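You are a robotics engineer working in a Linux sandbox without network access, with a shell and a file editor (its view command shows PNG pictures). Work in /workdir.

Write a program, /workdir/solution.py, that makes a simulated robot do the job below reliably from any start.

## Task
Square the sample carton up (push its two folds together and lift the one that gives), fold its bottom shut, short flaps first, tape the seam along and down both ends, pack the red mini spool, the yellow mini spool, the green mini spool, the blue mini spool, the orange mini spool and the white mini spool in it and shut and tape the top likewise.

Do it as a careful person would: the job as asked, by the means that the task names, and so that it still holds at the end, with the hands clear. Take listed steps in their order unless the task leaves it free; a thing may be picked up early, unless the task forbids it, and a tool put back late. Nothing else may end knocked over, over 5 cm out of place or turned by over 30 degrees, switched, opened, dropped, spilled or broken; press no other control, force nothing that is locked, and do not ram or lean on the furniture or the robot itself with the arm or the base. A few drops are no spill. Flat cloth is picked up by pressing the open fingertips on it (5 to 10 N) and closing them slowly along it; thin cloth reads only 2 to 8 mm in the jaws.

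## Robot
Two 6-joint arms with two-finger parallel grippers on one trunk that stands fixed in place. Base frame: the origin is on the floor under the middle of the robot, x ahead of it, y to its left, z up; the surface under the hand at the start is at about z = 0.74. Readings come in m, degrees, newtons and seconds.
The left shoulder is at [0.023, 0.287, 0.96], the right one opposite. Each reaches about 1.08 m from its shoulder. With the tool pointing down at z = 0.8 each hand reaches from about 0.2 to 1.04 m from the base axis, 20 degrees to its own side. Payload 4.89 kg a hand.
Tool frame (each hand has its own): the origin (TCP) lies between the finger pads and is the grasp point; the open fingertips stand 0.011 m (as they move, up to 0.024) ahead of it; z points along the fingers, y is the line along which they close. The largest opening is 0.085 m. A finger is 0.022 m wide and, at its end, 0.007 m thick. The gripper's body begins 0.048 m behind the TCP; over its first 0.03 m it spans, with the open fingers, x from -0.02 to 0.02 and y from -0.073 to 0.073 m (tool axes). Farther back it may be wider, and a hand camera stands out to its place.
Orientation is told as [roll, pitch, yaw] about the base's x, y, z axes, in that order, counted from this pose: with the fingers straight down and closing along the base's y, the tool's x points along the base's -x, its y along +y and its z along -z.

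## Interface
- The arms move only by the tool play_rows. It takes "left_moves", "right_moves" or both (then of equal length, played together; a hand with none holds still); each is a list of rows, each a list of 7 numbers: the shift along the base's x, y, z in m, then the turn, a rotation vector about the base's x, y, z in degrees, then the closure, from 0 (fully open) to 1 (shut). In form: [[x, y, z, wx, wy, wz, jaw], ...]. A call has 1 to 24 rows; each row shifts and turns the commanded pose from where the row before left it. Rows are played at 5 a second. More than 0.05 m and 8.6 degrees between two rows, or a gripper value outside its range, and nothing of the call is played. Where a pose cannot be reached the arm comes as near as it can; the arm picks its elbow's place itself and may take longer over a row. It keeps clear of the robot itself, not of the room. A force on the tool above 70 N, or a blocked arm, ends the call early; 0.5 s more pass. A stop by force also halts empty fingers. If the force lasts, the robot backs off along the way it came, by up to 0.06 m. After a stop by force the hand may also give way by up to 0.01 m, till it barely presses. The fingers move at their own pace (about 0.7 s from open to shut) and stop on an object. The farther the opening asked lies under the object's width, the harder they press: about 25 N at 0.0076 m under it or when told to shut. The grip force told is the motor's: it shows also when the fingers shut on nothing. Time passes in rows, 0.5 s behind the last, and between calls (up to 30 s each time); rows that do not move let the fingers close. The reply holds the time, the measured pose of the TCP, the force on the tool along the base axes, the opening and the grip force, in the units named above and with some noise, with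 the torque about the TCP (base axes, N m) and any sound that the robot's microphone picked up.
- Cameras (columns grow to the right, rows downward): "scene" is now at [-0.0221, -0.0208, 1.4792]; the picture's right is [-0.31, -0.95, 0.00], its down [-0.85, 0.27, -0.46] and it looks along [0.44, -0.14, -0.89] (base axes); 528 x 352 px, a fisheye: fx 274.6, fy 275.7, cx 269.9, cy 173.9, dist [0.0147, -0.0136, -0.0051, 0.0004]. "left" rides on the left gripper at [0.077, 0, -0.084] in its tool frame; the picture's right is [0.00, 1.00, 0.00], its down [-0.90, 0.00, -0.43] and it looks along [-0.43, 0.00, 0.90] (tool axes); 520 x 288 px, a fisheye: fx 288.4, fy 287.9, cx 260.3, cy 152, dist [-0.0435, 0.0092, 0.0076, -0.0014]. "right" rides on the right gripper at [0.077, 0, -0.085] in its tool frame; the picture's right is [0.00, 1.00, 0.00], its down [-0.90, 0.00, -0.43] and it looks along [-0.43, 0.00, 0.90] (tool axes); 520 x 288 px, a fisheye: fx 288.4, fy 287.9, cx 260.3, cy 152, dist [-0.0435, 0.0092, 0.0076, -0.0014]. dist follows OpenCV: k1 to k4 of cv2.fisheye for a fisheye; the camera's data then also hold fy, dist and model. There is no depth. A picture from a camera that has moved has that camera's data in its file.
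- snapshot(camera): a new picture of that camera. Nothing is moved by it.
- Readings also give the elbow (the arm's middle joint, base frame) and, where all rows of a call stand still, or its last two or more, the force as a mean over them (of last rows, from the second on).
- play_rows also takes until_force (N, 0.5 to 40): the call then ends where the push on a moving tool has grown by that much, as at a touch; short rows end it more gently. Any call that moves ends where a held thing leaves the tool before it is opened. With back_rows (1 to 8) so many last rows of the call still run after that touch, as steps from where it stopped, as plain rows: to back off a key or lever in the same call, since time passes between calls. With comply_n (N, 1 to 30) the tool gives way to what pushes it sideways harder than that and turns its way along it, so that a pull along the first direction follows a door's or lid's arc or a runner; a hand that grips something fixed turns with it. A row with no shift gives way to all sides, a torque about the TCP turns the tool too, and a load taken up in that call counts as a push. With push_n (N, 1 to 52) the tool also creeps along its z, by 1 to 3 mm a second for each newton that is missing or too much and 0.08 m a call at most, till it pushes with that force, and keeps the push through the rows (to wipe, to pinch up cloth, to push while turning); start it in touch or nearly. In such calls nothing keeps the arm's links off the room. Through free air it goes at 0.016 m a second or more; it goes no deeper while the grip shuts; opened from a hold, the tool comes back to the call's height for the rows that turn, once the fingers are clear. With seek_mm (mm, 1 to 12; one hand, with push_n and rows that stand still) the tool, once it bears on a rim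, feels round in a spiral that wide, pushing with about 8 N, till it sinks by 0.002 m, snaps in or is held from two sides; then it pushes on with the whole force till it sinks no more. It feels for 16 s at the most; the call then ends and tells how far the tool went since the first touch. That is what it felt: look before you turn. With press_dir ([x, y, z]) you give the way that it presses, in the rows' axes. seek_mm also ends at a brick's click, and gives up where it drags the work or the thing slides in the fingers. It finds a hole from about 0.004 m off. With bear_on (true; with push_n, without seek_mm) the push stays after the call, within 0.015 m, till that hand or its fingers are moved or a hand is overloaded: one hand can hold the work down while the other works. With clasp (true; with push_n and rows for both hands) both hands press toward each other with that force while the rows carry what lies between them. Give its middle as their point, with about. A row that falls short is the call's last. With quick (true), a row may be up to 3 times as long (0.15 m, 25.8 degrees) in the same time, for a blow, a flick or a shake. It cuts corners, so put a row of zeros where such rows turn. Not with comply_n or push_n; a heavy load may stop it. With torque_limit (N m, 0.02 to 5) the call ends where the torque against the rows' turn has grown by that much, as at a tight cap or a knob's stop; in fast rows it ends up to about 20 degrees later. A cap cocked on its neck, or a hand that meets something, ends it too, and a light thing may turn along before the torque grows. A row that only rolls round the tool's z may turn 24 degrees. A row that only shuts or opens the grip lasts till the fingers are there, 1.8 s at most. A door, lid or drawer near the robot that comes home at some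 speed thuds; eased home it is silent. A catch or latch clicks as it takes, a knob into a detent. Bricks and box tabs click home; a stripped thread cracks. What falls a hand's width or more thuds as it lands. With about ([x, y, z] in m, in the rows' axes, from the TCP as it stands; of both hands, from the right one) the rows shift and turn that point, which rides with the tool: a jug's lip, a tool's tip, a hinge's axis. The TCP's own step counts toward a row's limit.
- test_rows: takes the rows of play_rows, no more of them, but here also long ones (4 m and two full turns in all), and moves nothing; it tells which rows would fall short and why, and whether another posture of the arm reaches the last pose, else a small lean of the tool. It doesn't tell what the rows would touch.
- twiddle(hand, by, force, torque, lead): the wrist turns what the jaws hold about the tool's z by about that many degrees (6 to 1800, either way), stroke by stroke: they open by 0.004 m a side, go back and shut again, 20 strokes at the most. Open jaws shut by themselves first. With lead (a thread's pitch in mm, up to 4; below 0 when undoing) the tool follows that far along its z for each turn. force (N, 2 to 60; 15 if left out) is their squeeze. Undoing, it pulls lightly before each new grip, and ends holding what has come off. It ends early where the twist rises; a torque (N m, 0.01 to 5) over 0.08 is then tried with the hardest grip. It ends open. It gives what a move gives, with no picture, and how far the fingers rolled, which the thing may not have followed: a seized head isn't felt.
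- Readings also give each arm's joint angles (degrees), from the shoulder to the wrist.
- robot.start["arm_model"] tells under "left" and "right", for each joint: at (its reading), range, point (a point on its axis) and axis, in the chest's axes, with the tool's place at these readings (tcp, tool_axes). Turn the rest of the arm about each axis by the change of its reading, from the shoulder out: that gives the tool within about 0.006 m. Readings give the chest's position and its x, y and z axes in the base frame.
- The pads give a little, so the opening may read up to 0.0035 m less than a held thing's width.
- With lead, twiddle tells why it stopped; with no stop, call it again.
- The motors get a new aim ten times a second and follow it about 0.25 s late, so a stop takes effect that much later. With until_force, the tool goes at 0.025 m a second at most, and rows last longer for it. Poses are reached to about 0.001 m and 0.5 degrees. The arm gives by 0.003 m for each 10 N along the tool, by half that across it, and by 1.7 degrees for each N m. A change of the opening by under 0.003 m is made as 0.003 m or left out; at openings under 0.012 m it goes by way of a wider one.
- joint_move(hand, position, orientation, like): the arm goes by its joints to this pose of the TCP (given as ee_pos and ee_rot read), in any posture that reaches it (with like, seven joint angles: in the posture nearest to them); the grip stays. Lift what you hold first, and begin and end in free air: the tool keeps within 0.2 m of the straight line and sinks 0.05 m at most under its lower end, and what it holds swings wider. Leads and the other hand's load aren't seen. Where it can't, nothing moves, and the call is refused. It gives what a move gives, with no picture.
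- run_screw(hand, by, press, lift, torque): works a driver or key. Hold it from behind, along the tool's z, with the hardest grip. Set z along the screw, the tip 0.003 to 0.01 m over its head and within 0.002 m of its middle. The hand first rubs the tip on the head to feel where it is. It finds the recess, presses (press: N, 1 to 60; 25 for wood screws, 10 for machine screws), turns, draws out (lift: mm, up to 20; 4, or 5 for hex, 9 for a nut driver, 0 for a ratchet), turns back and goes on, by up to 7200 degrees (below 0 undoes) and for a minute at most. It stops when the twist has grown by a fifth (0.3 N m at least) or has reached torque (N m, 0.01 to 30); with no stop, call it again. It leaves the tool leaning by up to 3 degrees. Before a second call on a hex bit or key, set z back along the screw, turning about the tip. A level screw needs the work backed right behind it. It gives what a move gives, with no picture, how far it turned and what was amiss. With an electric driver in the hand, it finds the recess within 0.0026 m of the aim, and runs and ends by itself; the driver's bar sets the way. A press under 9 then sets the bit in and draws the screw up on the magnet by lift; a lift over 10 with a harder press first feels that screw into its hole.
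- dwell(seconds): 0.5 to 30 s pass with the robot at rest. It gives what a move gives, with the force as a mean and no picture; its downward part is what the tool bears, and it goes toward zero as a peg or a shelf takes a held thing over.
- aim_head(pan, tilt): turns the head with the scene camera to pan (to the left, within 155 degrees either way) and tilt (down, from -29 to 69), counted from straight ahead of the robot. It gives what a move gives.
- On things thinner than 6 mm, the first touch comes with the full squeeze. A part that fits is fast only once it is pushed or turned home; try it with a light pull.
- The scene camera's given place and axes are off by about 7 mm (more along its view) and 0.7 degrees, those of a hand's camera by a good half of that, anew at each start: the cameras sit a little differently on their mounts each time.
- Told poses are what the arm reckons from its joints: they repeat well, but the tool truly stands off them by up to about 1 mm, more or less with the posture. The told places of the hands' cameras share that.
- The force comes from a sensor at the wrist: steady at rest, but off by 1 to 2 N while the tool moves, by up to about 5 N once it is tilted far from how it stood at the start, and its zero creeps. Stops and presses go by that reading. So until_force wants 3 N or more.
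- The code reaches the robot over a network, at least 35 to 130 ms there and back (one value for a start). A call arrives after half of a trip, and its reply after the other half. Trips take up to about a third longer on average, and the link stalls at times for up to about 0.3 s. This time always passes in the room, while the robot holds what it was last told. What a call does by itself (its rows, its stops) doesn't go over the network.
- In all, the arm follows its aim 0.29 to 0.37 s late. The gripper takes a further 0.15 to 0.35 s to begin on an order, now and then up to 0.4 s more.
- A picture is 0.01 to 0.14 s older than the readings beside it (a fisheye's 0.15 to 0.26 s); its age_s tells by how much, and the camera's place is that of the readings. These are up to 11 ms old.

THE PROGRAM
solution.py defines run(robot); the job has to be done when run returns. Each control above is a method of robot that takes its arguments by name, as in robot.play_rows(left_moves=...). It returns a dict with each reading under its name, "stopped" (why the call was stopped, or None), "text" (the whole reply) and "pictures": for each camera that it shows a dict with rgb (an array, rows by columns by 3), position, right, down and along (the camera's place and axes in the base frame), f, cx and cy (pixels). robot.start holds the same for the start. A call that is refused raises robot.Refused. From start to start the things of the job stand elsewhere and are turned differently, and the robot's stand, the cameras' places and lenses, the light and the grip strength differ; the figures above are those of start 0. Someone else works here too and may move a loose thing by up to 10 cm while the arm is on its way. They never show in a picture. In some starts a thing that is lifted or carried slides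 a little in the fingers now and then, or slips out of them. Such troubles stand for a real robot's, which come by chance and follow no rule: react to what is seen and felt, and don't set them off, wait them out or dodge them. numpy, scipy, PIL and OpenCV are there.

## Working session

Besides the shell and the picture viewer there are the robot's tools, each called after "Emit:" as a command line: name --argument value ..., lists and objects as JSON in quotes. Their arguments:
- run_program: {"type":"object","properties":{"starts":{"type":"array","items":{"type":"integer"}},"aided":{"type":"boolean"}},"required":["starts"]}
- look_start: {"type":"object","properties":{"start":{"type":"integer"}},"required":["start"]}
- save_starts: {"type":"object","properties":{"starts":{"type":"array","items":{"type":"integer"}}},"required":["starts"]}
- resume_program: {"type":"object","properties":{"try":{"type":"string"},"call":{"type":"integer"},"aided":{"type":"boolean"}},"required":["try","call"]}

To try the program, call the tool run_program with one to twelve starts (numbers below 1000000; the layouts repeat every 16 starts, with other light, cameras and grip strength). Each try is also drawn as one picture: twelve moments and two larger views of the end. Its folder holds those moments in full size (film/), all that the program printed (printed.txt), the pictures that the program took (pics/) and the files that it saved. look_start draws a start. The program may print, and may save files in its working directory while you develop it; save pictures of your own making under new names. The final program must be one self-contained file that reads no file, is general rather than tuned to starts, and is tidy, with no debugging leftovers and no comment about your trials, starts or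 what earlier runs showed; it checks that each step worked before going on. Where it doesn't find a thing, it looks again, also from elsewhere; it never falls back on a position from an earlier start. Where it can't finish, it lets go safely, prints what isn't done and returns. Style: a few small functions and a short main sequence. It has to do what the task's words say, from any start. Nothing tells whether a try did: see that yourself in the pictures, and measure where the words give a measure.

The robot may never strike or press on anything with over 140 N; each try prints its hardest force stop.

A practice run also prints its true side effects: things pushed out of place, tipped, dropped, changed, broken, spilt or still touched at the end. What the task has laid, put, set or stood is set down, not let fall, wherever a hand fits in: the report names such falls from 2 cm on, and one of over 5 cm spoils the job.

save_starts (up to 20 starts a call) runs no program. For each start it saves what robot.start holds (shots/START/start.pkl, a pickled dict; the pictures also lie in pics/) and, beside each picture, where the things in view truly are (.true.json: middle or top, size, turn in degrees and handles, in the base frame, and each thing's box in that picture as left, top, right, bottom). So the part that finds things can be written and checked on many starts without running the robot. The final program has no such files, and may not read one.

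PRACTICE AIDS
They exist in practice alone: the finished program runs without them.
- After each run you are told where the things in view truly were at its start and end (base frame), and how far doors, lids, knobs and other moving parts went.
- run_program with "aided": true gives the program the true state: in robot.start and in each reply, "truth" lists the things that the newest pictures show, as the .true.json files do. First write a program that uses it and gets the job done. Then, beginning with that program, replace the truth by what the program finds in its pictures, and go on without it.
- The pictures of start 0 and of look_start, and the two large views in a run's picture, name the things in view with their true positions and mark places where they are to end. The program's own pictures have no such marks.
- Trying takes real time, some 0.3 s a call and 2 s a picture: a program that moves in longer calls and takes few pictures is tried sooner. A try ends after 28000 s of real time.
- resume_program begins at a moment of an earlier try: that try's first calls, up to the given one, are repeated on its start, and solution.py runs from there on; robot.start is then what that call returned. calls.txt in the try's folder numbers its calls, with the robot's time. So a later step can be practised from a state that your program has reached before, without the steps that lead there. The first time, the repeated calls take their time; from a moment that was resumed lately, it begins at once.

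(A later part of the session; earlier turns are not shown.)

View /workdir/pics/v.png

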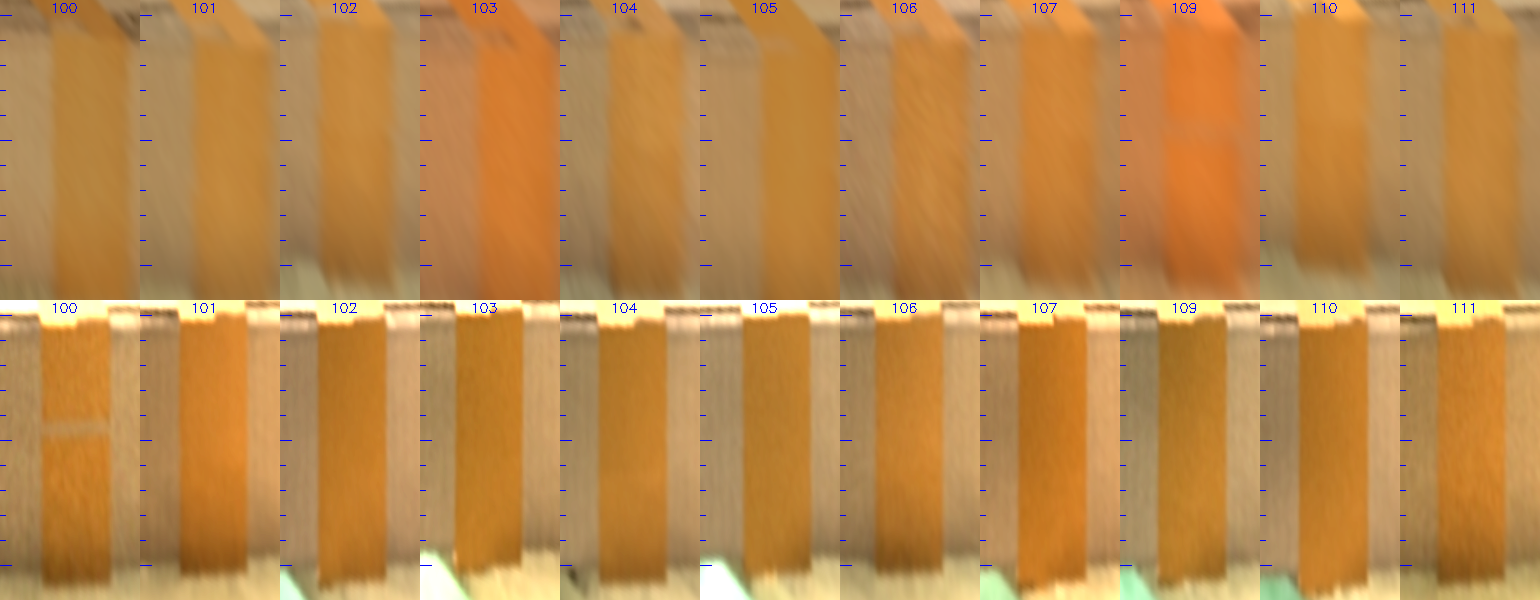

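```bash
cd /workdir && wc -l src/* && cat src/10_base.py
```

```text
  338 src/10_base.py
  392 src/20_vision.py
  402 src/30_steps.py
  163 src/40_main.py
 1295 total
"""Squares a flat carton, folds and tapes its bottom, packs six spools and tapes the top."""
import re
from collections import namedtuple
from functools import partial
from itertools import product

import cv2
import numpy as np
from scipy.optimize import linear_sum_assignment
from scipy.spatial.transform import Rotation

X, Y, Z = np.eye(3)
HANDS = ("left", "right")
DOWN = np.diag([-1.0, 1.0, -1.0])     # tool axes with the fingers straight down
OPEN = 0.085
TABLE = 0.74
CRUISE = 1.08                         # height at which the hands clear everything on the table

# The carton: inside half length and half width, flap length, card thickness, and the heights
# of the long and the short flaps' creases over the middle of the walls.
LENGTH, WIDTH, FLAP, CARD = 0.12, 0.085, 0.085, 0.0036
LONG_CREASE, SHORT_CREASE = 0.051, 0.047
LID = LONG_CREASE + CARD / 2          # a shut end, from the middle of the walls
RIM = LONG_CREASE + FLAP              # an open end
HEADING = 55.0                        # with the seam turned so, the arms don't cross when taping

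SPOOL_RADIUS, SPOOL_HEIGHT = 0.027, 0.038
# The spools in the order of packing, with the logarithms of red over green and green over blue.
COLOURS = {"red": (0.63, 0.05), "yellow": (0.07, 0.53), "green": (-0.42, 0.33),
           "blue": (-0.18, -0.36), "orange": (0.31, 0.33), "white": (0.0, 0.0)}


class Trouble(Exception):
    """A step did not work."""


# ---------------------------------------------------------------- geometry

def vec(*parts):
    return np.array(parts, float)


def unit(v):
    return v / np.linalg.norm(v, axis=-1, keepdims=True)


def turn(axis, degrees):
    return Rotation.from_rotvec(np.radians(degrees) * axis).as_matrix()


def turn_between(start, end):
    """Rotation vector, in degrees, that takes one orientation to another."""
    return np.degrees(Rotation.from_matrix(end @ start.T).as_rotvec())


class Pose(namedtuple("Pose", "p R opening", defaults=(None,))):
    """A place and axes: those of a thing, or of a tool together with its jaws' opening."""

    def at(self, point):
        """Points given in this frame, in the base frame."""
        return self.p + np.asarray(point, float) @ self.R.T

    def local(self, point):
        return (np.asarray(point, float) - self.p) @ self.R

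    def carry(self, pose):
        """A pose given in this frame, in the base frame."""
        return Pose(self.at(pose.p), self.R @ pose.R, pose.opening)

    def relate(self, pose):
        """A pose given in the base frame, in this frame."""
        return Pose(self.local(pose.p), self.R.T @ pose.R, pose.opening)

    def shift(self, by):
        return self._replace(p=self.p + by)

    def spin(self, degrees):
        return self._replace(R=turn(Z, degrees) @ self.R)

    def height(self, z):
        return self.shift(Z * (z - self.p[2]))

    def jaws(self, opening):
        return self._replace(opening=opening)

    @property
    def heading(self):
        return np.degrees(np.arctan2(self.R[1, 0], self.R[0, 0]))


def level(place, z, heading=0.0):
    return Pose(vec(place[0], place[1], z), turn(Z, heading))


def apart(places, start, end=None):
    """Distances, seen from above, from a place or from the stretch between two places."""
    offsets = (places - start)[..., :2]
    if end is not None:
        way = (end - start)[:2]
        offsets = offsets - np.clip(offsets @ way / (way @ way + 1e-9), 0, 1)[..., None] * way
    return np.linalg.norm(offsets, axis=-1)


def tip_reach(opening):
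    """How far the fingertips stand ahead of the TCP."""
    return np.interp(opening, [0, 0.03, 0.045, 0.06, 0.075, OPEN],
                     [0.0235, 0.023, 0.0213, 0.0187, 0.0143, 0.0105])


def tip_at(point, R, opening, x=0.0, y=0.0):
    """The tool pose that puts the spot (x, y) of the fingertips' plane at a point."""
    return Pose(point - R @ vec(x, y, tip_reach(opening)), R, opening)


def tip_on(point, normal, R, opening, finger=0):
    """The tool pose that rests both fingertips, or finger +1 or -1, on a face."""
    slope = np.abs(normal @ R)
    half = 0.00325 if finger else opening / 2 + 0.0065
    return tip_at(point + normal * (0.011 * slope[0] + half * slope[1]), R, opening,
                  y=finger * (opening / 2 + 0.00325))


# ---------------------------------------------------------------- the arms

MIRROR = {"left": np.diag([1.0, -1.0, 1.0]), "right": np.eye(3)}
SHOULDER = vec(0.06, -0.42, 0.96)     # of the right arm; the left one is its mirror image
UPPER_ARM, FOREARM, WRIST_OFFSET, WRIST, HAND = 0.425, 0.392, 0.134, 0.1, 0.242
JOINT_RANGE = vec([-165, -90, 18, -60, 12, -170], [165, 107, 159, 267, 165, 170])


def joints_for(hand, pose):
    """Joint angles that reach a pose with the elbow up, or None."""
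    mirror = MIRROR[hand]
    R = mirror @ pose.R @ mirror
    wrist = mirror @ pose.p - R[:, 2] * HAND - SHOULDER
    radius = np.hypot(*wrist[:2])
    if radius <= WRIST_OFFSET:
        return None
    q1 = np.degrees(np.arctan2(wrist[1], wrist[0]) - np.arcsin(WRIST_OFFSET / radius))
    along = R[:, 2] @ turn(Z, q1)
    q5 = np.degrees(np.arccos(np.clip(along[1], -1, 1)))
    pitch = np.degrees(np.arctan2(-along[0], -along[2]))
    out, _, up = wrist @ turn(Z, q1) - turn(Y, pitch)[:, 0] * WRIST
    bend = (out ** 2 + up ** 2 - UPPER_ARM ** 2 - FOREARM ** 2) / (2 * UPPER_ARM * FOREARM)
    if abs(bend) > 1:
        return None
    q3 = np.degrees(np.arccos(bend))
    q2 = np.degrees(np.arctan2(out, up)
                    - np.arctan2(FOREARM * np.sqrt(1 - bend ** 2), UPPER_ARM + FOREARM * bend))
    q = vec(q1, q2, q3, (q2 + q3 - pitch + 76) % 360 - 76, q5, 0)
    roll = tool_axes("right", q).T @ R
    q[5] = np.degrees(np.arctan2(roll[1, 0], roll[0, 0]))
    return q


def tool_axes(hand, q):
    R = turn(Z, q[0]) @ turn(Y, q[1] + q[2] - q[3]) @ turn(X, 90 - q[4]) @ DOWN @ turn(Z, q[5])
    return MIRROR[hand] @ R @ MIRROR[hand]


def forearm_end(hand, pose):
    q = joints_for(hand, pose)
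    arm = (turn(Y, q[1]) * UPPER_ARM + turn(Y, q[1] + q[2]) * FOREARM) @ Z
    return MIRROR[hand] @ (SHOULDER + turn(Z, q[0]) @ arm)


def reaches(hand, *poses):
    """Whether the arm reaches these poses with some room left in every joint."""
    return all(q is not None and np.all(q > JOINT_RANGE[0]) and np.all(q < JOINT_RANGE[1])
               for q in (joints_for(hand, pose) for pose in poses))


def within_reach(hand, pose):
    """The pose, drawn toward the shoulder as far as the arm's length asks."""
    inward = unit((MIRROR[hand] @ SHOULDER - pose.p) * vec(1, 1, 0))
    for drawn in np.arange(0, 0.3, 0.005):
        q = joints_for(hand, pose.shift(inward * drawn))
        if q is not None and q[2] > JOINT_RANGE[0, 2]:
            return pose.shift(inward * drawn)
    return pose


def blend(start, end, part):
    R = Rotation.from_rotvec(np.radians(turn_between(start.R, end.R)) * part).as_matrix()
    return Pose(start.p + (end.p - start.p) * part, R @ start.R, end.opening)


def rows_needed(start, end, step, spin):
    return max(1, int(np.ceil(max(np.linalg.norm(end.p - start.p) / step,
                                  np.linalg.norm(turn_between(start.R, end.R)) / spin))))


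def subdivide(start, stations, step, spin):
    """Fills in rows between stations; each is a dict with a pose for either hand."""
    rows = []
    for end in stations:
        count = max(rows_needed(start[h], end[h], step, spin) for h in HANDS)
        rows += [{h: blend(start[h], end[h], (k + 1) / count) for h in HANDS} for k in range(count)]
        start = end
    return rows


# What a hand carries: the tool's pose that puts it back, and its corners in the tool's frame.
Load = namedtuple("Load", "hand home corners", defaults=([0 * Z],))


class Arms:
    """Moves both hands through absolute poses and keeps the latest readings."""

    def __init__(self, robot):
        self.robot = robot
        self.reply = robot.start
        self.told = {h: self.measured(h) for h in HANDS}    # the robot's own commanded poses
        self.goal = dict(self.told)                         # where the hands are meant to be
        self.sounds = ""
        self.held = None                                    # a Load
        self.on_lid = False                                 # only the left hand keeps the flaps shut

    def measured(self, hand):
        R = Rotation.from_euler("xyz", self.reply[hand + "_ee_rot"], degrees=True).as_matrix()
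        return Pose(vec(*self.reply[hand + "_ee_pos"]), R @ DOWN, self.reply[hand + "_opening"])

    def force(self, hand):
        return vec(*self.reply[hand + "_ft_force"])

    def picture(self, camera):
        return self.robot.snapshot(camera=camera)["pictures"][camera]

    def go(self, left=None, right=None, step=0.04, spin=8.0):
        """Moves along a pose or a list of poses for each hand; a hand with none holds its own."""
        paths = {h: [path] if isinstance(path, Pose) else path
                 for h, path in zip(HANDS, (left, right)) if path is not None}
        stations = [{**self.goal, **dict(zip(paths, poses))} for poses in zip(*paths.values())]
        rows = subdivide(self.goal, stations, step, spin)
        while rows:
            rows = subdivide(self.told, rows[:1], 0.049, 8.5) + rows[1:]
            rows = rows[self.play(rows[:24]):]
        self.goal = stations[-1]

    def play(self, rows):
        """Plays one call and returns how many of its rows are done."""
        moves = {h + "_moves": [[*(b[h].p - a[h].p).tolist(), *turn_between(a[h].R, b[h].R).tolist(),
                                 float(np.clip(1 - b[h].opening / OPEN, 0, 1))]
                                for a, b in zip([self.told] + rows, rows)] for h in HANDS}
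        self.reply = self.robot.play_rows(**moves)
        self.sounds += " ".join(re.findall(r"heard:(.*)", self.reply["text"]))
        why = self.reply["stopped"] or "".join(re.findall(r".*out of reach.*", self.reply["text"]))
        if not why:
            self.told = rows[-1]
            return len(rows)
        row = re.search(r"row (\d+)", why)
        done = min(int(row[1]), len(rows)) - 1 if row else len(rows) - 1
        self.told = {h: self.measured(h).jaws(rows[done][h].opening) for h in HANDS}
        self.goal = dict(self.told)
        if "held thing left" not in why:
            raise Trouble(why)
        self.check_hold()                 # that is also told when two fingers just stop touching the card
        return done

    def wait(self, seconds):
        self.reply = self.robot.dwell(seconds=seconds)

    def shift(self, hand, by, step=0.04):
        self.go(**{hand: self.goal[hand].shift(by)}, step=step)

    def grip(self, hand, opening):
        """Moves the jaws and returns the opening that they reach."""
        self.go(**{hand: self.goal[hand].jaws(opening)})
        return self.measured(hand).opening

    def rebase(self, *hands):
        """Counts further moves from where hands in free air truly are."""
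        poses = {h: self.measured(h).jaws(self.goal[h].opening) for h in hands}
        self.told, self.goal = {**self.told, **poses}, {**self.goal, **poses}

    def travel(self, over=CRUISE, **ends):
        """Goes up, across and down to poses in free air, turning the way that the joints allow."""
        def raised(hand, pose):
            corners = self.held.corners if self.held and self.held.hand == hand else [0 * Z]
            return pose.shift(Z * max(0, over - pose.at(corners)[:, 2].min()))

        legs = {}
        for hand, end in ends.items():
            self.rebase(hand)
            first = np.delete(vec(*self.reply[hand + "_joint angles"]), 2)
            last = joints_for(hand, end)
            if last is None:
                raise Trouble(f"the {hand} hand cannot reach {end.p.round(2)}")
            legs[hand] = raised(hand, self.goal[hand]), raised(hand, end), first, last
        count = 1 + int(max(max(np.abs(last - first).max() / 7, np.linalg.norm(b.p - a.p) / 0.04)
                            for a, b, first, last in legs.values()))
        paths = {}
        for hand, (a, b, first, last) in legs.items():
            across = [Pose(a.p + (b.p - a.p) * t, tool_axes(hand, first + (last - first) * t), b.opening)
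                      for t in np.arange(1, count) / count]
            paths[hand] = [within_reach(hand, raised(hand, pose)) for pose in (a, *across, b)] + [ends[hand]]
        self.go(**paths, spin=8.4)

    def stay_near(self, **ends):
        """Travels with those hands that aren't about there already."""
        ends = {h: end for h, end in ends.items() if rows_needed(self.goal[h], end, 0.03, 6) > 1}
        if ends:
            self.travel(**ends)

    def park(self, *hands):
        self.stay_near(**{h: Pose(MIRROR[h] @ vec(0.5, -0.45, CRUISE), DOWN, OPEN) for h in hands})

    def check_hold(self):
        hand = self.held and self.held.hand
        if hand and self.measured(hand).opening < self.goal[hand].opening + 0.002:
            self.held = None
            raise Trouble(f"the {hand} hand lost what it carried")

    def release(self, hand, opening):
        self.check_hold()
        self.held = None
        self.grip(hand, opening)

    def set_down(self, hand, pose, over):
        """Carries the held thing to a pose, opens the jaws as that tells, and rises."""
        holding = pose.jaws(self.goal[hand].opening)
        self.travel(**{hand: holding.shift(Z * 0.05)}, over=over)
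        self.rebase(hand)
        self.go(**{hand: holding}, step=0.007)
        self.release(hand, pose.opening)
        self.shift(hand, Z * 0.07)

    def press(self, hand, direction, newtons, limit, unloaded=None):
        """Advances in small steps until the hand pushes so hard; returns how far it went."""
        unloaded = self.force(hand) if unloaded is None else unloaded
        gone = 0.0
        while (unloaded - self.force(hand)) @ direction < newtons:
            if gone >= limit:
                raise Trouble(f"the {hand} hand found nothing to press on")
            self.shift(hand, direction * 0.003)
            gone += 0.003
        return gone
```

```bash
cd /workdir && cat src/30_steps.py
```

```text
# ---------------------------------------------------------------- squaring and turning the carton

def side_hand(side, tilt, lean):
    """Axes of a hand at the +y (side 1) or -y side: camera outward, tilted out, leant toward -x."""
    return turn(Y, -lean) @ turn(X, -side * tilt) @ turn(Z, -side * 90) @ DOWN


def at_folds(flat, left_angle, right_angle, bite, right_tilt=None):
    """Both hands in the folds, when these stand at such angles round the crease on the table."""
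    crease = vec(0, -LENGTH, 0.0035)
    left = crease + turn(X, left_angle) @ Y * 2 * LENGTH
    right = crease - turn(X, -right_angle) @ Y * 2 * WIDTH
    inward = unit(right - left) * bite
    left_tilt = np.interp(left_angle, [0, 3, 15], [6, 17, 40])
    right_tilt = right_tilt or np.interp(right_angle, [30, 60, 75], [10, 28, 42])
    R = turn(X, -left_tilt) @ side_hand(1, 0, 30)
    return (flat.carry(tip_at(left + inward + R[:, 2] * 0.0045, R, 0, -0.011, -0.0065)),
            flat.carry(tip_at(right - inward, side_hand(-1, right_tilt, 0), 0.06, -0.011)))


def open_tube(arms, flat, angle):
    """Pushes the folds together, lifts the right one and bends on past square, for it springs back."""
    def lead(stations, step):
        arms.go(*zip(*(at_folds(flat, *station) for station in stations)), step=step, spin=5)

    angle, gap = (2, 0.012) if angle < 10 else (angle - 6, 0.025)
    left, right = at_folds(flat, 0, angle, -gap)
    arms.travel(left=left.shift(Z * 0.06), right=right.shift(Z * 0.06), over=0.98)
    arms.rebase(*HANDS)
    arms.go(left, right, step=0.012)
    if angle == 2:
        lead([(0, 2, 0), (0, 1.4, 0.018)], 0.003)
        lead([(0, 6, 0.018)], 0.002)
    lead([(0, b, bite) for b, bite in ((8, 0.015), (12, 0.009), (16, 0.006), (20, 0.005), (32, 0.002))
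          if b >= angle] or [(0, angle, 0.002)], 0.005)
    rise = [(0, b, 0.002) for b in range(35, 61, 5) if b > angle]
    over = [(a, 60 + a / 3.6, 0.002) for a in range(3, 55, 3)]
    lead(rise + over, 0.012)
    arms.wait(30)                     # the creases set while they are held
    back = [(a, b, 0.002, 42) for a, b in ((45, 81), (36, 84), (24, 86), (15, 85), (8, 82), (3, 79), (2, 74))]
    lead(back + [(2, 68, -0.01, 42), (3, 62, -0.02, 42)], 0.01)


def quarter_turn(arms, start, end, half_gap, depth, below):
    """Clasps the carton between both hands and tips it away from the robot by a right angle.

    start and end are frames at its middle with y from hand to hand; depth and below are its
    extents from there along +x and -z at the start."""
    def hands(frame, lean, gap):
        return [frame.carry(tip_at(side * gap * Y, side_hand(side, 48, lean), OPEN, -0.011))
                for side in (1, -1)]

    tight, loose = half_gap - 0.0025, half_gap + 0.025
    left, right = hands(start, 52, loose)
    arms.travel(left=left, right=right, over=start.p[2] + 0.17)
    unloaded = arms.force("left") - arms.force("right")
    arms.go(*hands(start, 52, tight), step=0.005)
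    if (arms.force("left") - arms.force("right") - unloaded) @ start.R[:, 1] < 5:
        raise Trouble("the hands did not get hold of the carton")
    path = []
    for angle in range(0, 91, 5):
        lift = TABLE + 0.02 + vec(depth, 0, below) @ turn(Y, angle)[:, 2]
        path.append(hands(blend(start, end, angle / 90).height(lift), 52 - angle, tight))
    arms.go(*zip(*path), step=0.012)
    arms.go(*zip(hands(end, -38, tight), hands(end, -38, loose)), step=0.005)
    arms.go(*hands(end.shift(Z * 0.08), 0, loose))


def slide_by_flap(arms, box, target):
    """Slides the open carton to another place and heading by one of its upright long flaps."""
    grasp = Pose(vec(-WIDTH - CARD / 2, 0, RIM - 0.008), turn(Z, -90) @ DOWN, 0.05)
    arms.travel(right=box.carry(grasp), over=box.p[2] + RIM + 0.05)
    if not 0.002 < arms.grip("right", 0) < 0.007:
        raise Trouble("the hand missed the flap")
    path = [blend(box, target, t) for t in np.linspace(0, 1, 13)[1:]]
    arms.go(right=[frame.carry(grasp.jaws(0)) for frame in path], step=0.015, spin=5)
    arms.grip("right", 0.04)
    arms.shift("right", Z * 0.06)


# ---------------------------------------------------------------- folding the flaps

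def on_flap(crease, out, angle, radius, R, opening, finger=0, clear=0.0):
    """Fingertips on the outside of a flap that is folded in from upright by an angle."""
    swing = turn(np.cross(out, Z), angle)
    normal = swing @ out
    return tip_on(crease + swing @ Z * radius + normal * (CARD + clear), normal, R, opening, finger)


FOLDING = {"left": side_hand(1, 40, 0), "right": turn(Y, -15) @ turn(Z, 180) @ DOWN}


def fold_short_flaps(arms, box):
    """Folds both short flaps against each other; the open right hand ends up holding both."""
    def left(angle, clear=0.0):
        radius = np.interp(angle, [0, 45, 90], [0.073, 0.066, 0.045])
        return box.carry(on_flap(vec(0, LENGTH, SHORT_CREASE), Y, angle, radius,
                                 FOLDING["left"], 0, clear=clear))

    def right(angle, clear=0.0):
        radius = np.interp(angle, [0, 45, 90], [0.073, 0.07, 0.074])
        return box.carry(on_flap(vec(0, -LENGTH, SHORT_CREASE), -Y, angle, radius,
                                 FOLDING["right"], OPEN, 1, clear))

    arms.travel(left=left(0, 0.025), right=right(0, 0.025), over=box.p[2] + RIM + 0.05)
    late = range(54, 95, 10)
    angles = [(a, a) for a in range(0, 46, 9)] + [(a, 45) for a in late] + [(94, a) for a in late]
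    arms.go([left(a) for a, _ in angles], [right(a) for _, a in angles], step=0.012)


def fold_long_flaps(arms, box):
    """Folds the long flaps over the held short ones; the open left hand ends up holding both.

    A push on one flap would shove the light carton away, so the left hand pinches its flap and
    turns it about the crease, which also anchors the carton while the right hand folds the other."""
    def pinch(angle, opening=0.0, back=0.0):
        swing = turn(Y, -angle)
        place = vec(WIDTH, LENGTH - 0.01 + back, LONG_CREASE) + swing @ vec(CARD / 2, 0, 0.068)
        return box.carry(Pose(place, side_hand(1, 62, angle), opening))

    def left(angle, clear=0.0):
        radius = np.interp(angle, [20, 90], [0.065, 0.039])
        return box.carry(on_flap(vec(WIDTH, 0.07, LONG_CREASE), X, angle, radius,
                                 FOLDING["left"], OPEN, 1, clear))

    def right(angle, clear=0.0):
        crease = vec(-WIDTH, np.interp(angle, [40, 90], [0, -0.04]), LONG_CREASE)
        radius = np.interp(angle, [0, 50, 90], [0.074, 0.06, 0.055])
        return box.carry(on_flap(crease, -X, angle, radius, FOLDING["right"], OPEN, clear=clear))

    along = box.R[:, 1]
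    away = arms.goal["left"].shift(along * 0.06 + Z * 0.03).jaws(0.04)
    arms.go(left=[away, pinch(0, 0.04, 0.05), pinch(0, 0.04)])
    if not 0.002 < arms.grip("left", 0) < 0.007:
        raise Trouble("the hand missed the long flap")
    arms.go(left=[pinch(a) for a in range(5, 61, 5)], step=0.008)
    arms.go(right=[arms.goal["right"].shift(Z * 0.12), right(0, 0.02).shift(Z * 0.045), right(0, 0.02)])
    arms.go(right=[right(a) for a in range(0, 91, 10)] + [right(90, -0.007)], step=0.01)
    arms.go(left=[pinch(a) for a in range(55, 29, -5)])
    arms.grip("left", 0.02)
    arms.go(left=[pinch(30, 0.02, 0.05), left(15, 0.01).shift(along * 0.085), left(15, 0.01)], step=0.02)
    unloaded = arms.force("left")
    arms.go(left=[left(a) for a in range(20, 91, 10)] + [left(90, -0.014)], step=0.012)
    arms.shift("right", Z * 0.1)
    arms.press("left", -Z, 22, 0.012, unloaded)
    arms.on_lid = True


# ---------------------------------------------------------------- taping

GUN_GRASP = Pose(vec(0.046, 0, 0), turn(Y, -44) @ turn(Z, 180) @ DOWN, 0.0)
GUN_CORNERS = vec(*[(x, y, z) for z in (-0.028, 0.028) for x, y in
                    ((-0.06, 0), (0.11, 0.08), (0.175, 0.065), (0.247, -0.025), (0.24, -0.044))])
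HANDLE_END = X * -0.018               # a grasp there leaves the gun free to swivel
HANGING = 0.32                        # the height that the gun then needs under the TCP
TAIL = 0.08                           # how far the roller runs down each end


def grip_handle(arms, grasp):
    arms.rebase("right")
    arms.go(right=grasp, step=0.015)
    if not 0.017 < arms.grip("right", 0) < 0.047:
        raise Trouble("the hand missed the gun's handle")


def draw_gun_closer(arms, stray, target):
    """Presses the fingertips on the roll and draws the gun toward the target."""
    roll = stray.at(HUB * (1, 1, 0))
    tips = tip_on(roll + Z * (roll[2] - TABLE + 0.015), Z, turn(Y, -45) @ turn(Z, 145) @ DOWN, 0)
    tips = within_reach("right", tips)
    arms.travel(right=tips)
    arms.press("right", -Z, 20, 0.045)
    arms.shift("right", unit((target.p - roll) * (1, 1, 0)) * 0.16, step=0.012)
    arms.shift("right", Z * 0.06)


def fetch_gun_back(arms, scene, stray, target):
    """Lifts the stray gun by the handle's end till it hangs, and lets it down at the target."""
    lying = target.R[2, 2] > 0.5

    def nose(gun):
        return unit(gun.R[:, 0] * (1, 1, 0))

    def hand(gun, side, lean):
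        closing = side * gun.R[:, 1 if lying else 2]
        R = turn(np.cross(nose(gun), Z), lean) @ np.column_stack([np.cross(Z, closing), closing, -Z])
        return Pose(np.maximum(gun.at(HANDLE_END), (-np.inf, -np.inf, TABLE + GUN_HEIGHT)), R, 0.0)

    for lean, side in product((40, 20, 0, -25, -45), (1, -1)):
        grasp = hand(stray, side, lean).jaws(0.07)
        if room_round(scene, "right", grasp) > 0 and reaches("right", hand(target, side, 0)):
            break
    else:
        return draw_gun_closer(arms, stray, target)
    arms.travel(right=grasp.shift(Z * HOVER))
    grip_handle(arms, grasp)
    lifted, end = hand(stray, side, 0).height(TABLE + HANGING), hand(target, side, 28 * lying).shift(Z * 0.005)
    arms.held = Load("right", end.jaws(0.06))
    arms.go(right=[within_reach("right", blend(grasp, lifted, t)) for t in np.linspace(0.1, 1, 10)], step=0.02)
    upright = within_reach("right", hand(target, side, 0).shift(nose(target) * 0.12).height(lifted.p[2]))
    beside = apart(scene.carton.p, grasp.p, upright.p) > 0.22
    arms.travel(right=upright, over=HANGING + (TABLE if beside else scene.clear_height - 0.05))
    arms.go(right=hand(target, side, 42 * lying)._replace(p=upright.p), spin=5)     # swings the nose ahead
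    hanging = arms.force("right")[2]
    while arms.force("right")[2] < hanging + 3 and arms.goal["right"].p[2] > end.p[2] + 0.03:
        arms.shift("right", Z * -0.007)
    top = arms.goal["right"]
    arms.go(right=[blend(top, end, t).height(end.p[2] + (top.p - end.p)[2] * np.sqrt(1 - t ** 1.5))
                   for t in np.sin(np.linspace(0.1, np.pi / 2, 15))], step=0.012)
    arms.release("right", 0.06)
    arms.shift("right", Z * 0.07)


def locate_gun(arms, scene):
    """Finds a lost gun and sees to it that it lies or stands as the hand can take it for work."""
    place = level(scene.work.p + vec(0.06, -0.41, 0), TABLE)
    for _ in range(5):
        gun = scene.find_gun()
        handy = place.carry(LYING) if abs(gun.R[2, 2]) > 0.5 else place.spin(20).carry(STANDING)
        if any(rows_needed(gun, pose, 0.1, 25) == 1 for pose in (handy, scene.gun_rest)):
            return gun
        fetch_gun_back(arms, scene, gun, handy)
    raise Trouble("the gun could not be set right")


def take_gun(arms, scene):
    gun, scene.gun = scene.gun, None
    for _ in range(4):
        expected = gun or locate_gun(arms, scene)
        arms.travel(right=expected.carry(GUN_GRASP.shift(Z * 0.1)).jaws(OPEN), over=scene.clear_height)
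        gun = scene.gun_under_hand(expected)
        if gun and apart(gun.p, expected.p) < 0.02:
            grip_handle(arms, gun.carry(GUN_GRASP).jaws(0.05))
            arms.held = Load("right", scene.gun_rest.carry(GUN_GRASP).jaws(0.05), GUN_GRASP.local(GUN_CORNERS))
            arms.shift("right", Z * 0.05, step=0.015)
            return
    raise Trouble("the hand did not get hold of the gun")


def return_gun(arms, scene, place, grasp=GUN_GRASP):
    arms.set_down("right", place.carry(grasp).jaws(0.05), scene.clear_height - 0.02)
    scene.gun = place


def steady_carton(arms, box):
    """The left hand holds the carton down beside the seam."""
    aside = box.carry(tip_on(vec(0.06, 0.01, LID), Z, turn(Z, -65) @ side_hand(1, 45, 0), 0.04))
    arms.on_lid = False
    arms.travel(left=aside.shift(Z * 0.025), over=aside.p[2] + 0.025)
    unloaded = arms.force("left")
    arms.go(left=aside.shift(Z * -0.011), step=0.006)
    arms.press("left", -Z, 22, 0.02, unloaded)


def tape_seam(arms, scene):
    """Rolls one strip up the far end, along the seam and down the near end, and cuts it."""
    def roller(along, up, slope):
        """The tool pose with the roller's axis there and the handle at this slope."""
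        R = turn(X, slope) @ EDGEWISE
        return box.carry(Pose(vec(0, along, up) - R @ ROLLER, R).carry(grasp))

    def lay(*stations, step):
        arms.sounds = ""
        arms.go(right=[roller(*station) for station in stations], step=step)
        if "rip" not in arms.sounds:
            raise Trouble("no tape came off the roll")

    box, grasp = scene.carton, GUN_GRASP
    along = box.R[:, 1]
    end, top = LENGTH + CARD + ROLLER_RADIUS, LID + ROLLER_RADIUS
    if not arms.on_lid:
        steady_carton(arms, box)
    ready = roller(-end - 0.04, LID - TAIL + 0.03, 100)
    arms.travel(right=ready.shift(vec(-0.05, -0.23, TABLE + LID - box.p[2])), over=TABLE + 0.04)
    arms.go(right=ready)              # the gun was swung round well clear of the carton
    arms.rebase("right")
    grasp, unloaded = scene.gun_in_hand(grasp), arms.force("right")
    arms.go(right=roller(-end - 0.009, LID - TAIL, 100), step=0.01)
    box = box.shift(along * (arms.press("right", along, 3.5, 0.033, unloaded) - 0.015))
    lay((-end + 0.008, LID, 100), (-end + 0.009, top - 0.002, 97), (-end + 0.017, top - 0.001, 94),
        (-end + 0.025, top - 0.004, 90), step=0.004)
    lay((-0.07, top - 0.004, 82), step=0.005)
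    grasp = scene.gun_in_hand(grasp)
    if arms.on_lid:
        steady_carton(arms, box)
    lay((0.03, top - 0.0045, 68), (end - 0.016, top - 0.006, 47), step=0.008)
    grasp = scene.gun_in_hand(grasp)
    arms.go(right=[roller(end - 0.005, top - 0.007, 41), roller(end + 0.001, LID, 35),
                   roller(end + 0.001, LID - 0.006, 32)], step=0.005)
    wall = end - 0.001 - arms.press("right", -along, 3.5, 0.018, unloaded)
    lay((wall, LID - TAIL, 32), step=0.005)
    arms.go(right=[roller(end + 0.02, LID - TAIL + 0.02, 40), roller(end + 0.07, top + 0.04, 65)])
    if "snap" not in arms.sounds.split("rip")[-1]:
        raise Trouble("the tape was not cut")
    arms.shift("left", Z * 0.06)
    return grasp


# ---------------------------------------------------------------- handling the spools

SPOOL_GRIP, HOVER = 0.027, 0.075      # heights of the TCP over a spool's foot, and over the grasp
SPOOL_SQUEEZE, SPOOL_RELEASE, SPOOL_APPROACH = 0.045, 0.062, 0.074
PACKING_LEAN = 15
# Balls that enclose a hand, as their middles in the tool's frame and their radii.
HAND_BALLS = vec(*[(0, side * y, z, radius) for side in (1, -1) for y, z, radius in
                   ((0.04, 0.003, 0.012), (0.045, -0.022, 0.015), (0.052, -0.06, 0.024))],
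                 (0, 0, -0.1, 0.047), (0, 0, -0.17, 0.05), (0, 0, -HAND, 0.06), (0.08, 0, -0.092, 0.028))


def spool_grasp(place, heading, lean, foot=TABLE):
    """A hand round an upright spool, with its wrist leant back from the heading."""
    return Pose(vec(*place[:2], foot + SPOOL_GRIP), turn(Z, heading) @ turn(Y, -lean) @ DOWN, SPOOL_APPROACH)


def room_round(scene, hand, grasp, colour=None):
    """How far a hand stays from all but what it takes; -1 where the arm doesn't reach."""
    if not reaches(hand, grasp, grasp.shift(Z * HOVER)):
        return -1
    balls = np.vstack([grasp.at(HAND_BALLS[:, :3]), forearm_end(hand, grasp)])
    spools = [np.maximum(apart(balls, top) - SPOOL_RADIUS, balls[:, 2] - top[2])
              for other, top in scene.spools.items() if other != colour]
    _, beside, above = scene.table.local(balls).T
    furniture = np.maximum(0.012 - beside, above - 0.14)       # it may stand higher than the table
    gaps = np.min([scene.carton_gap(balls), furniture, *spools], axis=0)
    return (gaps - np.append(HAND_BALLS[:, 3], 0.055)).min()


def choose_hold(scene, colour, places, hands=("left",), leans=(PACKING_LEAN,)):
    """The hand, heading and lean that suit a spool at all these places, or None."""
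    for lean in leans:
        for hand in hands:
            room = {heading: min(room_round(scene, hand, spool_grasp(place, heading, lean), colour)
                                 for place in places) for heading in range(-180, 180, 10)}
            roomy = [heading for heading in room if room[heading] > 0.003]
            if roomy:       # with room to spare, the wrist stays on the robot's side of the spool
                return hand, max(roomy, key=lambda heading: min(room[heading], 0.012)
                                 + 0.01 * np.sign(lean) * np.cos(np.radians(heading))), lean
    return None


def take_spool(arms, scene, colour, hand, heading, lean):
    place = scene.spools.pop(colour)
    arms.park(*set(HANDS) - {hand})
    arms.travel(**{hand: spool_grasp(place, heading, lean).shift(Z * HOVER).jaws(OPEN)}, over=scene.clear_height)
    place = scene.spool_under(hand, place)
    if place is None:
        raise Trouble(f"the {colour} spool is not where it was")
    grasp = spool_grasp(place, heading, lean)
    arms.rebase(hand)
    arms.go(**{hand: [grasp.shift(Z * 0.045), grasp]}, step=0.012)
    if abs(arms.grip(hand, SPOOL_SQUEEZE) - 2 * SPOOL_RADIUS) > 0.006:
        raise Trouble(f"the hand missed the {colour} spool")
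    arms.held = Load(hand, grasp)


def in_the_way(scene, places):
    """Whether spools at these places would meet the carton, or the hands that work on it."""
    work, flat = scene.work, scene.carton
    lanes = [(scene.carton.p, scene.packing.p, 0.2)]
    if scene.form is not UPRIGHT:
        lanes += [(scene.carton.p, work.p, 0.215), (work.at((0.02, 0, 0)), work.at((0.01, 0.235, 0)), 0.085)]
    if scene.form in TUBES:
        lanes += [(flat.at((-0.1, 0.14, 0)), flat.at((-0.02, 0.14, 0)), 0.078)]
    return np.any([apart(places, start, end) < width for start, end, width in lanes], axis=0)


def set_spool_aside(arms, scene, colour):
    """Moves a spool to the nearest free place from which the left hand can pack it."""
    place = scene.spools[colour]
    spots = scene.table.at(vec(0.195, -0.205, SPOOL_HEIGHT) + lattice((15, 16, 0)) * 0.01)
    crowded = [apart(spots, top) < 0.078 for other, top in scene.spools.items() if other != colour]
    unsafe = [in_the_way(scene, spots + error) for error in circle(4) * 0.008]
    spots = spots[~np.any(crowded + unsafe, axis=0)]
    for spot in sorted(spots, key=lambda spot: apart(spot, place)):
        hold = choose_hold(scene, colour, [spot, spot + X * 0.008]) and choose_hold(
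            scene, colour, [place, spot], HANDS, (PACKING_LEAN, 25, -25, -35, -45))
        if hold:
            take_spool(arms, scene, colour, *hold)
            arms.set_down(hold[0], spool_grasp(spot, *hold[1:]), scene.clear_height)
            scene.spools[colour] = spot
            return
    raise Trouble(f"there is no way to move the {colour} spool")


def put_in_slot(arms, scene):
    """Sets the held spool down in the lowest slot, with the camera toward the carton's middle."""
    box, slot = scene.carton, min(scene.slots, key=lambda slot: slot[2])
    heading = box.heading + np.degrees(np.arctan2(0.9 * np.sign(slot[1] or -1), np.sign(slot[0])))
    floor = TABLE + CARD * (2 if slot[1] else 1) + slot[2]
    end = spool_grasp(box.at(slot), heading, PACKING_LEAN, floor).jaws(SPOOL_SQUEEZE)
    entry = end.shift(box.R @ slot * (-0.3, -0.3, 0) + Z * 0.055)
    way_in = [entry.height(scene.clear_height), entry, end.shift(Z * 0.048)]
    arms.travel(left=way_in[0], over=scene.clear_height)
    arms.rebase("left")
    arms.go(left=way_in, step=0.02)
    arms.go(left=end, step=0.008)
    if slot[2] > SPOOL_HEIGHT:
        arms.press("left", -Z, 4, slot[2] + 0.01)
    arms.release("left", SPOOL_RELEASE)
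    slot[2] += SPOOL_HEIGHT
    arms.go(left=[pose.jaws(SPOOL_RELEASE) for pose in way_in[::-1]], step=0.02)
```

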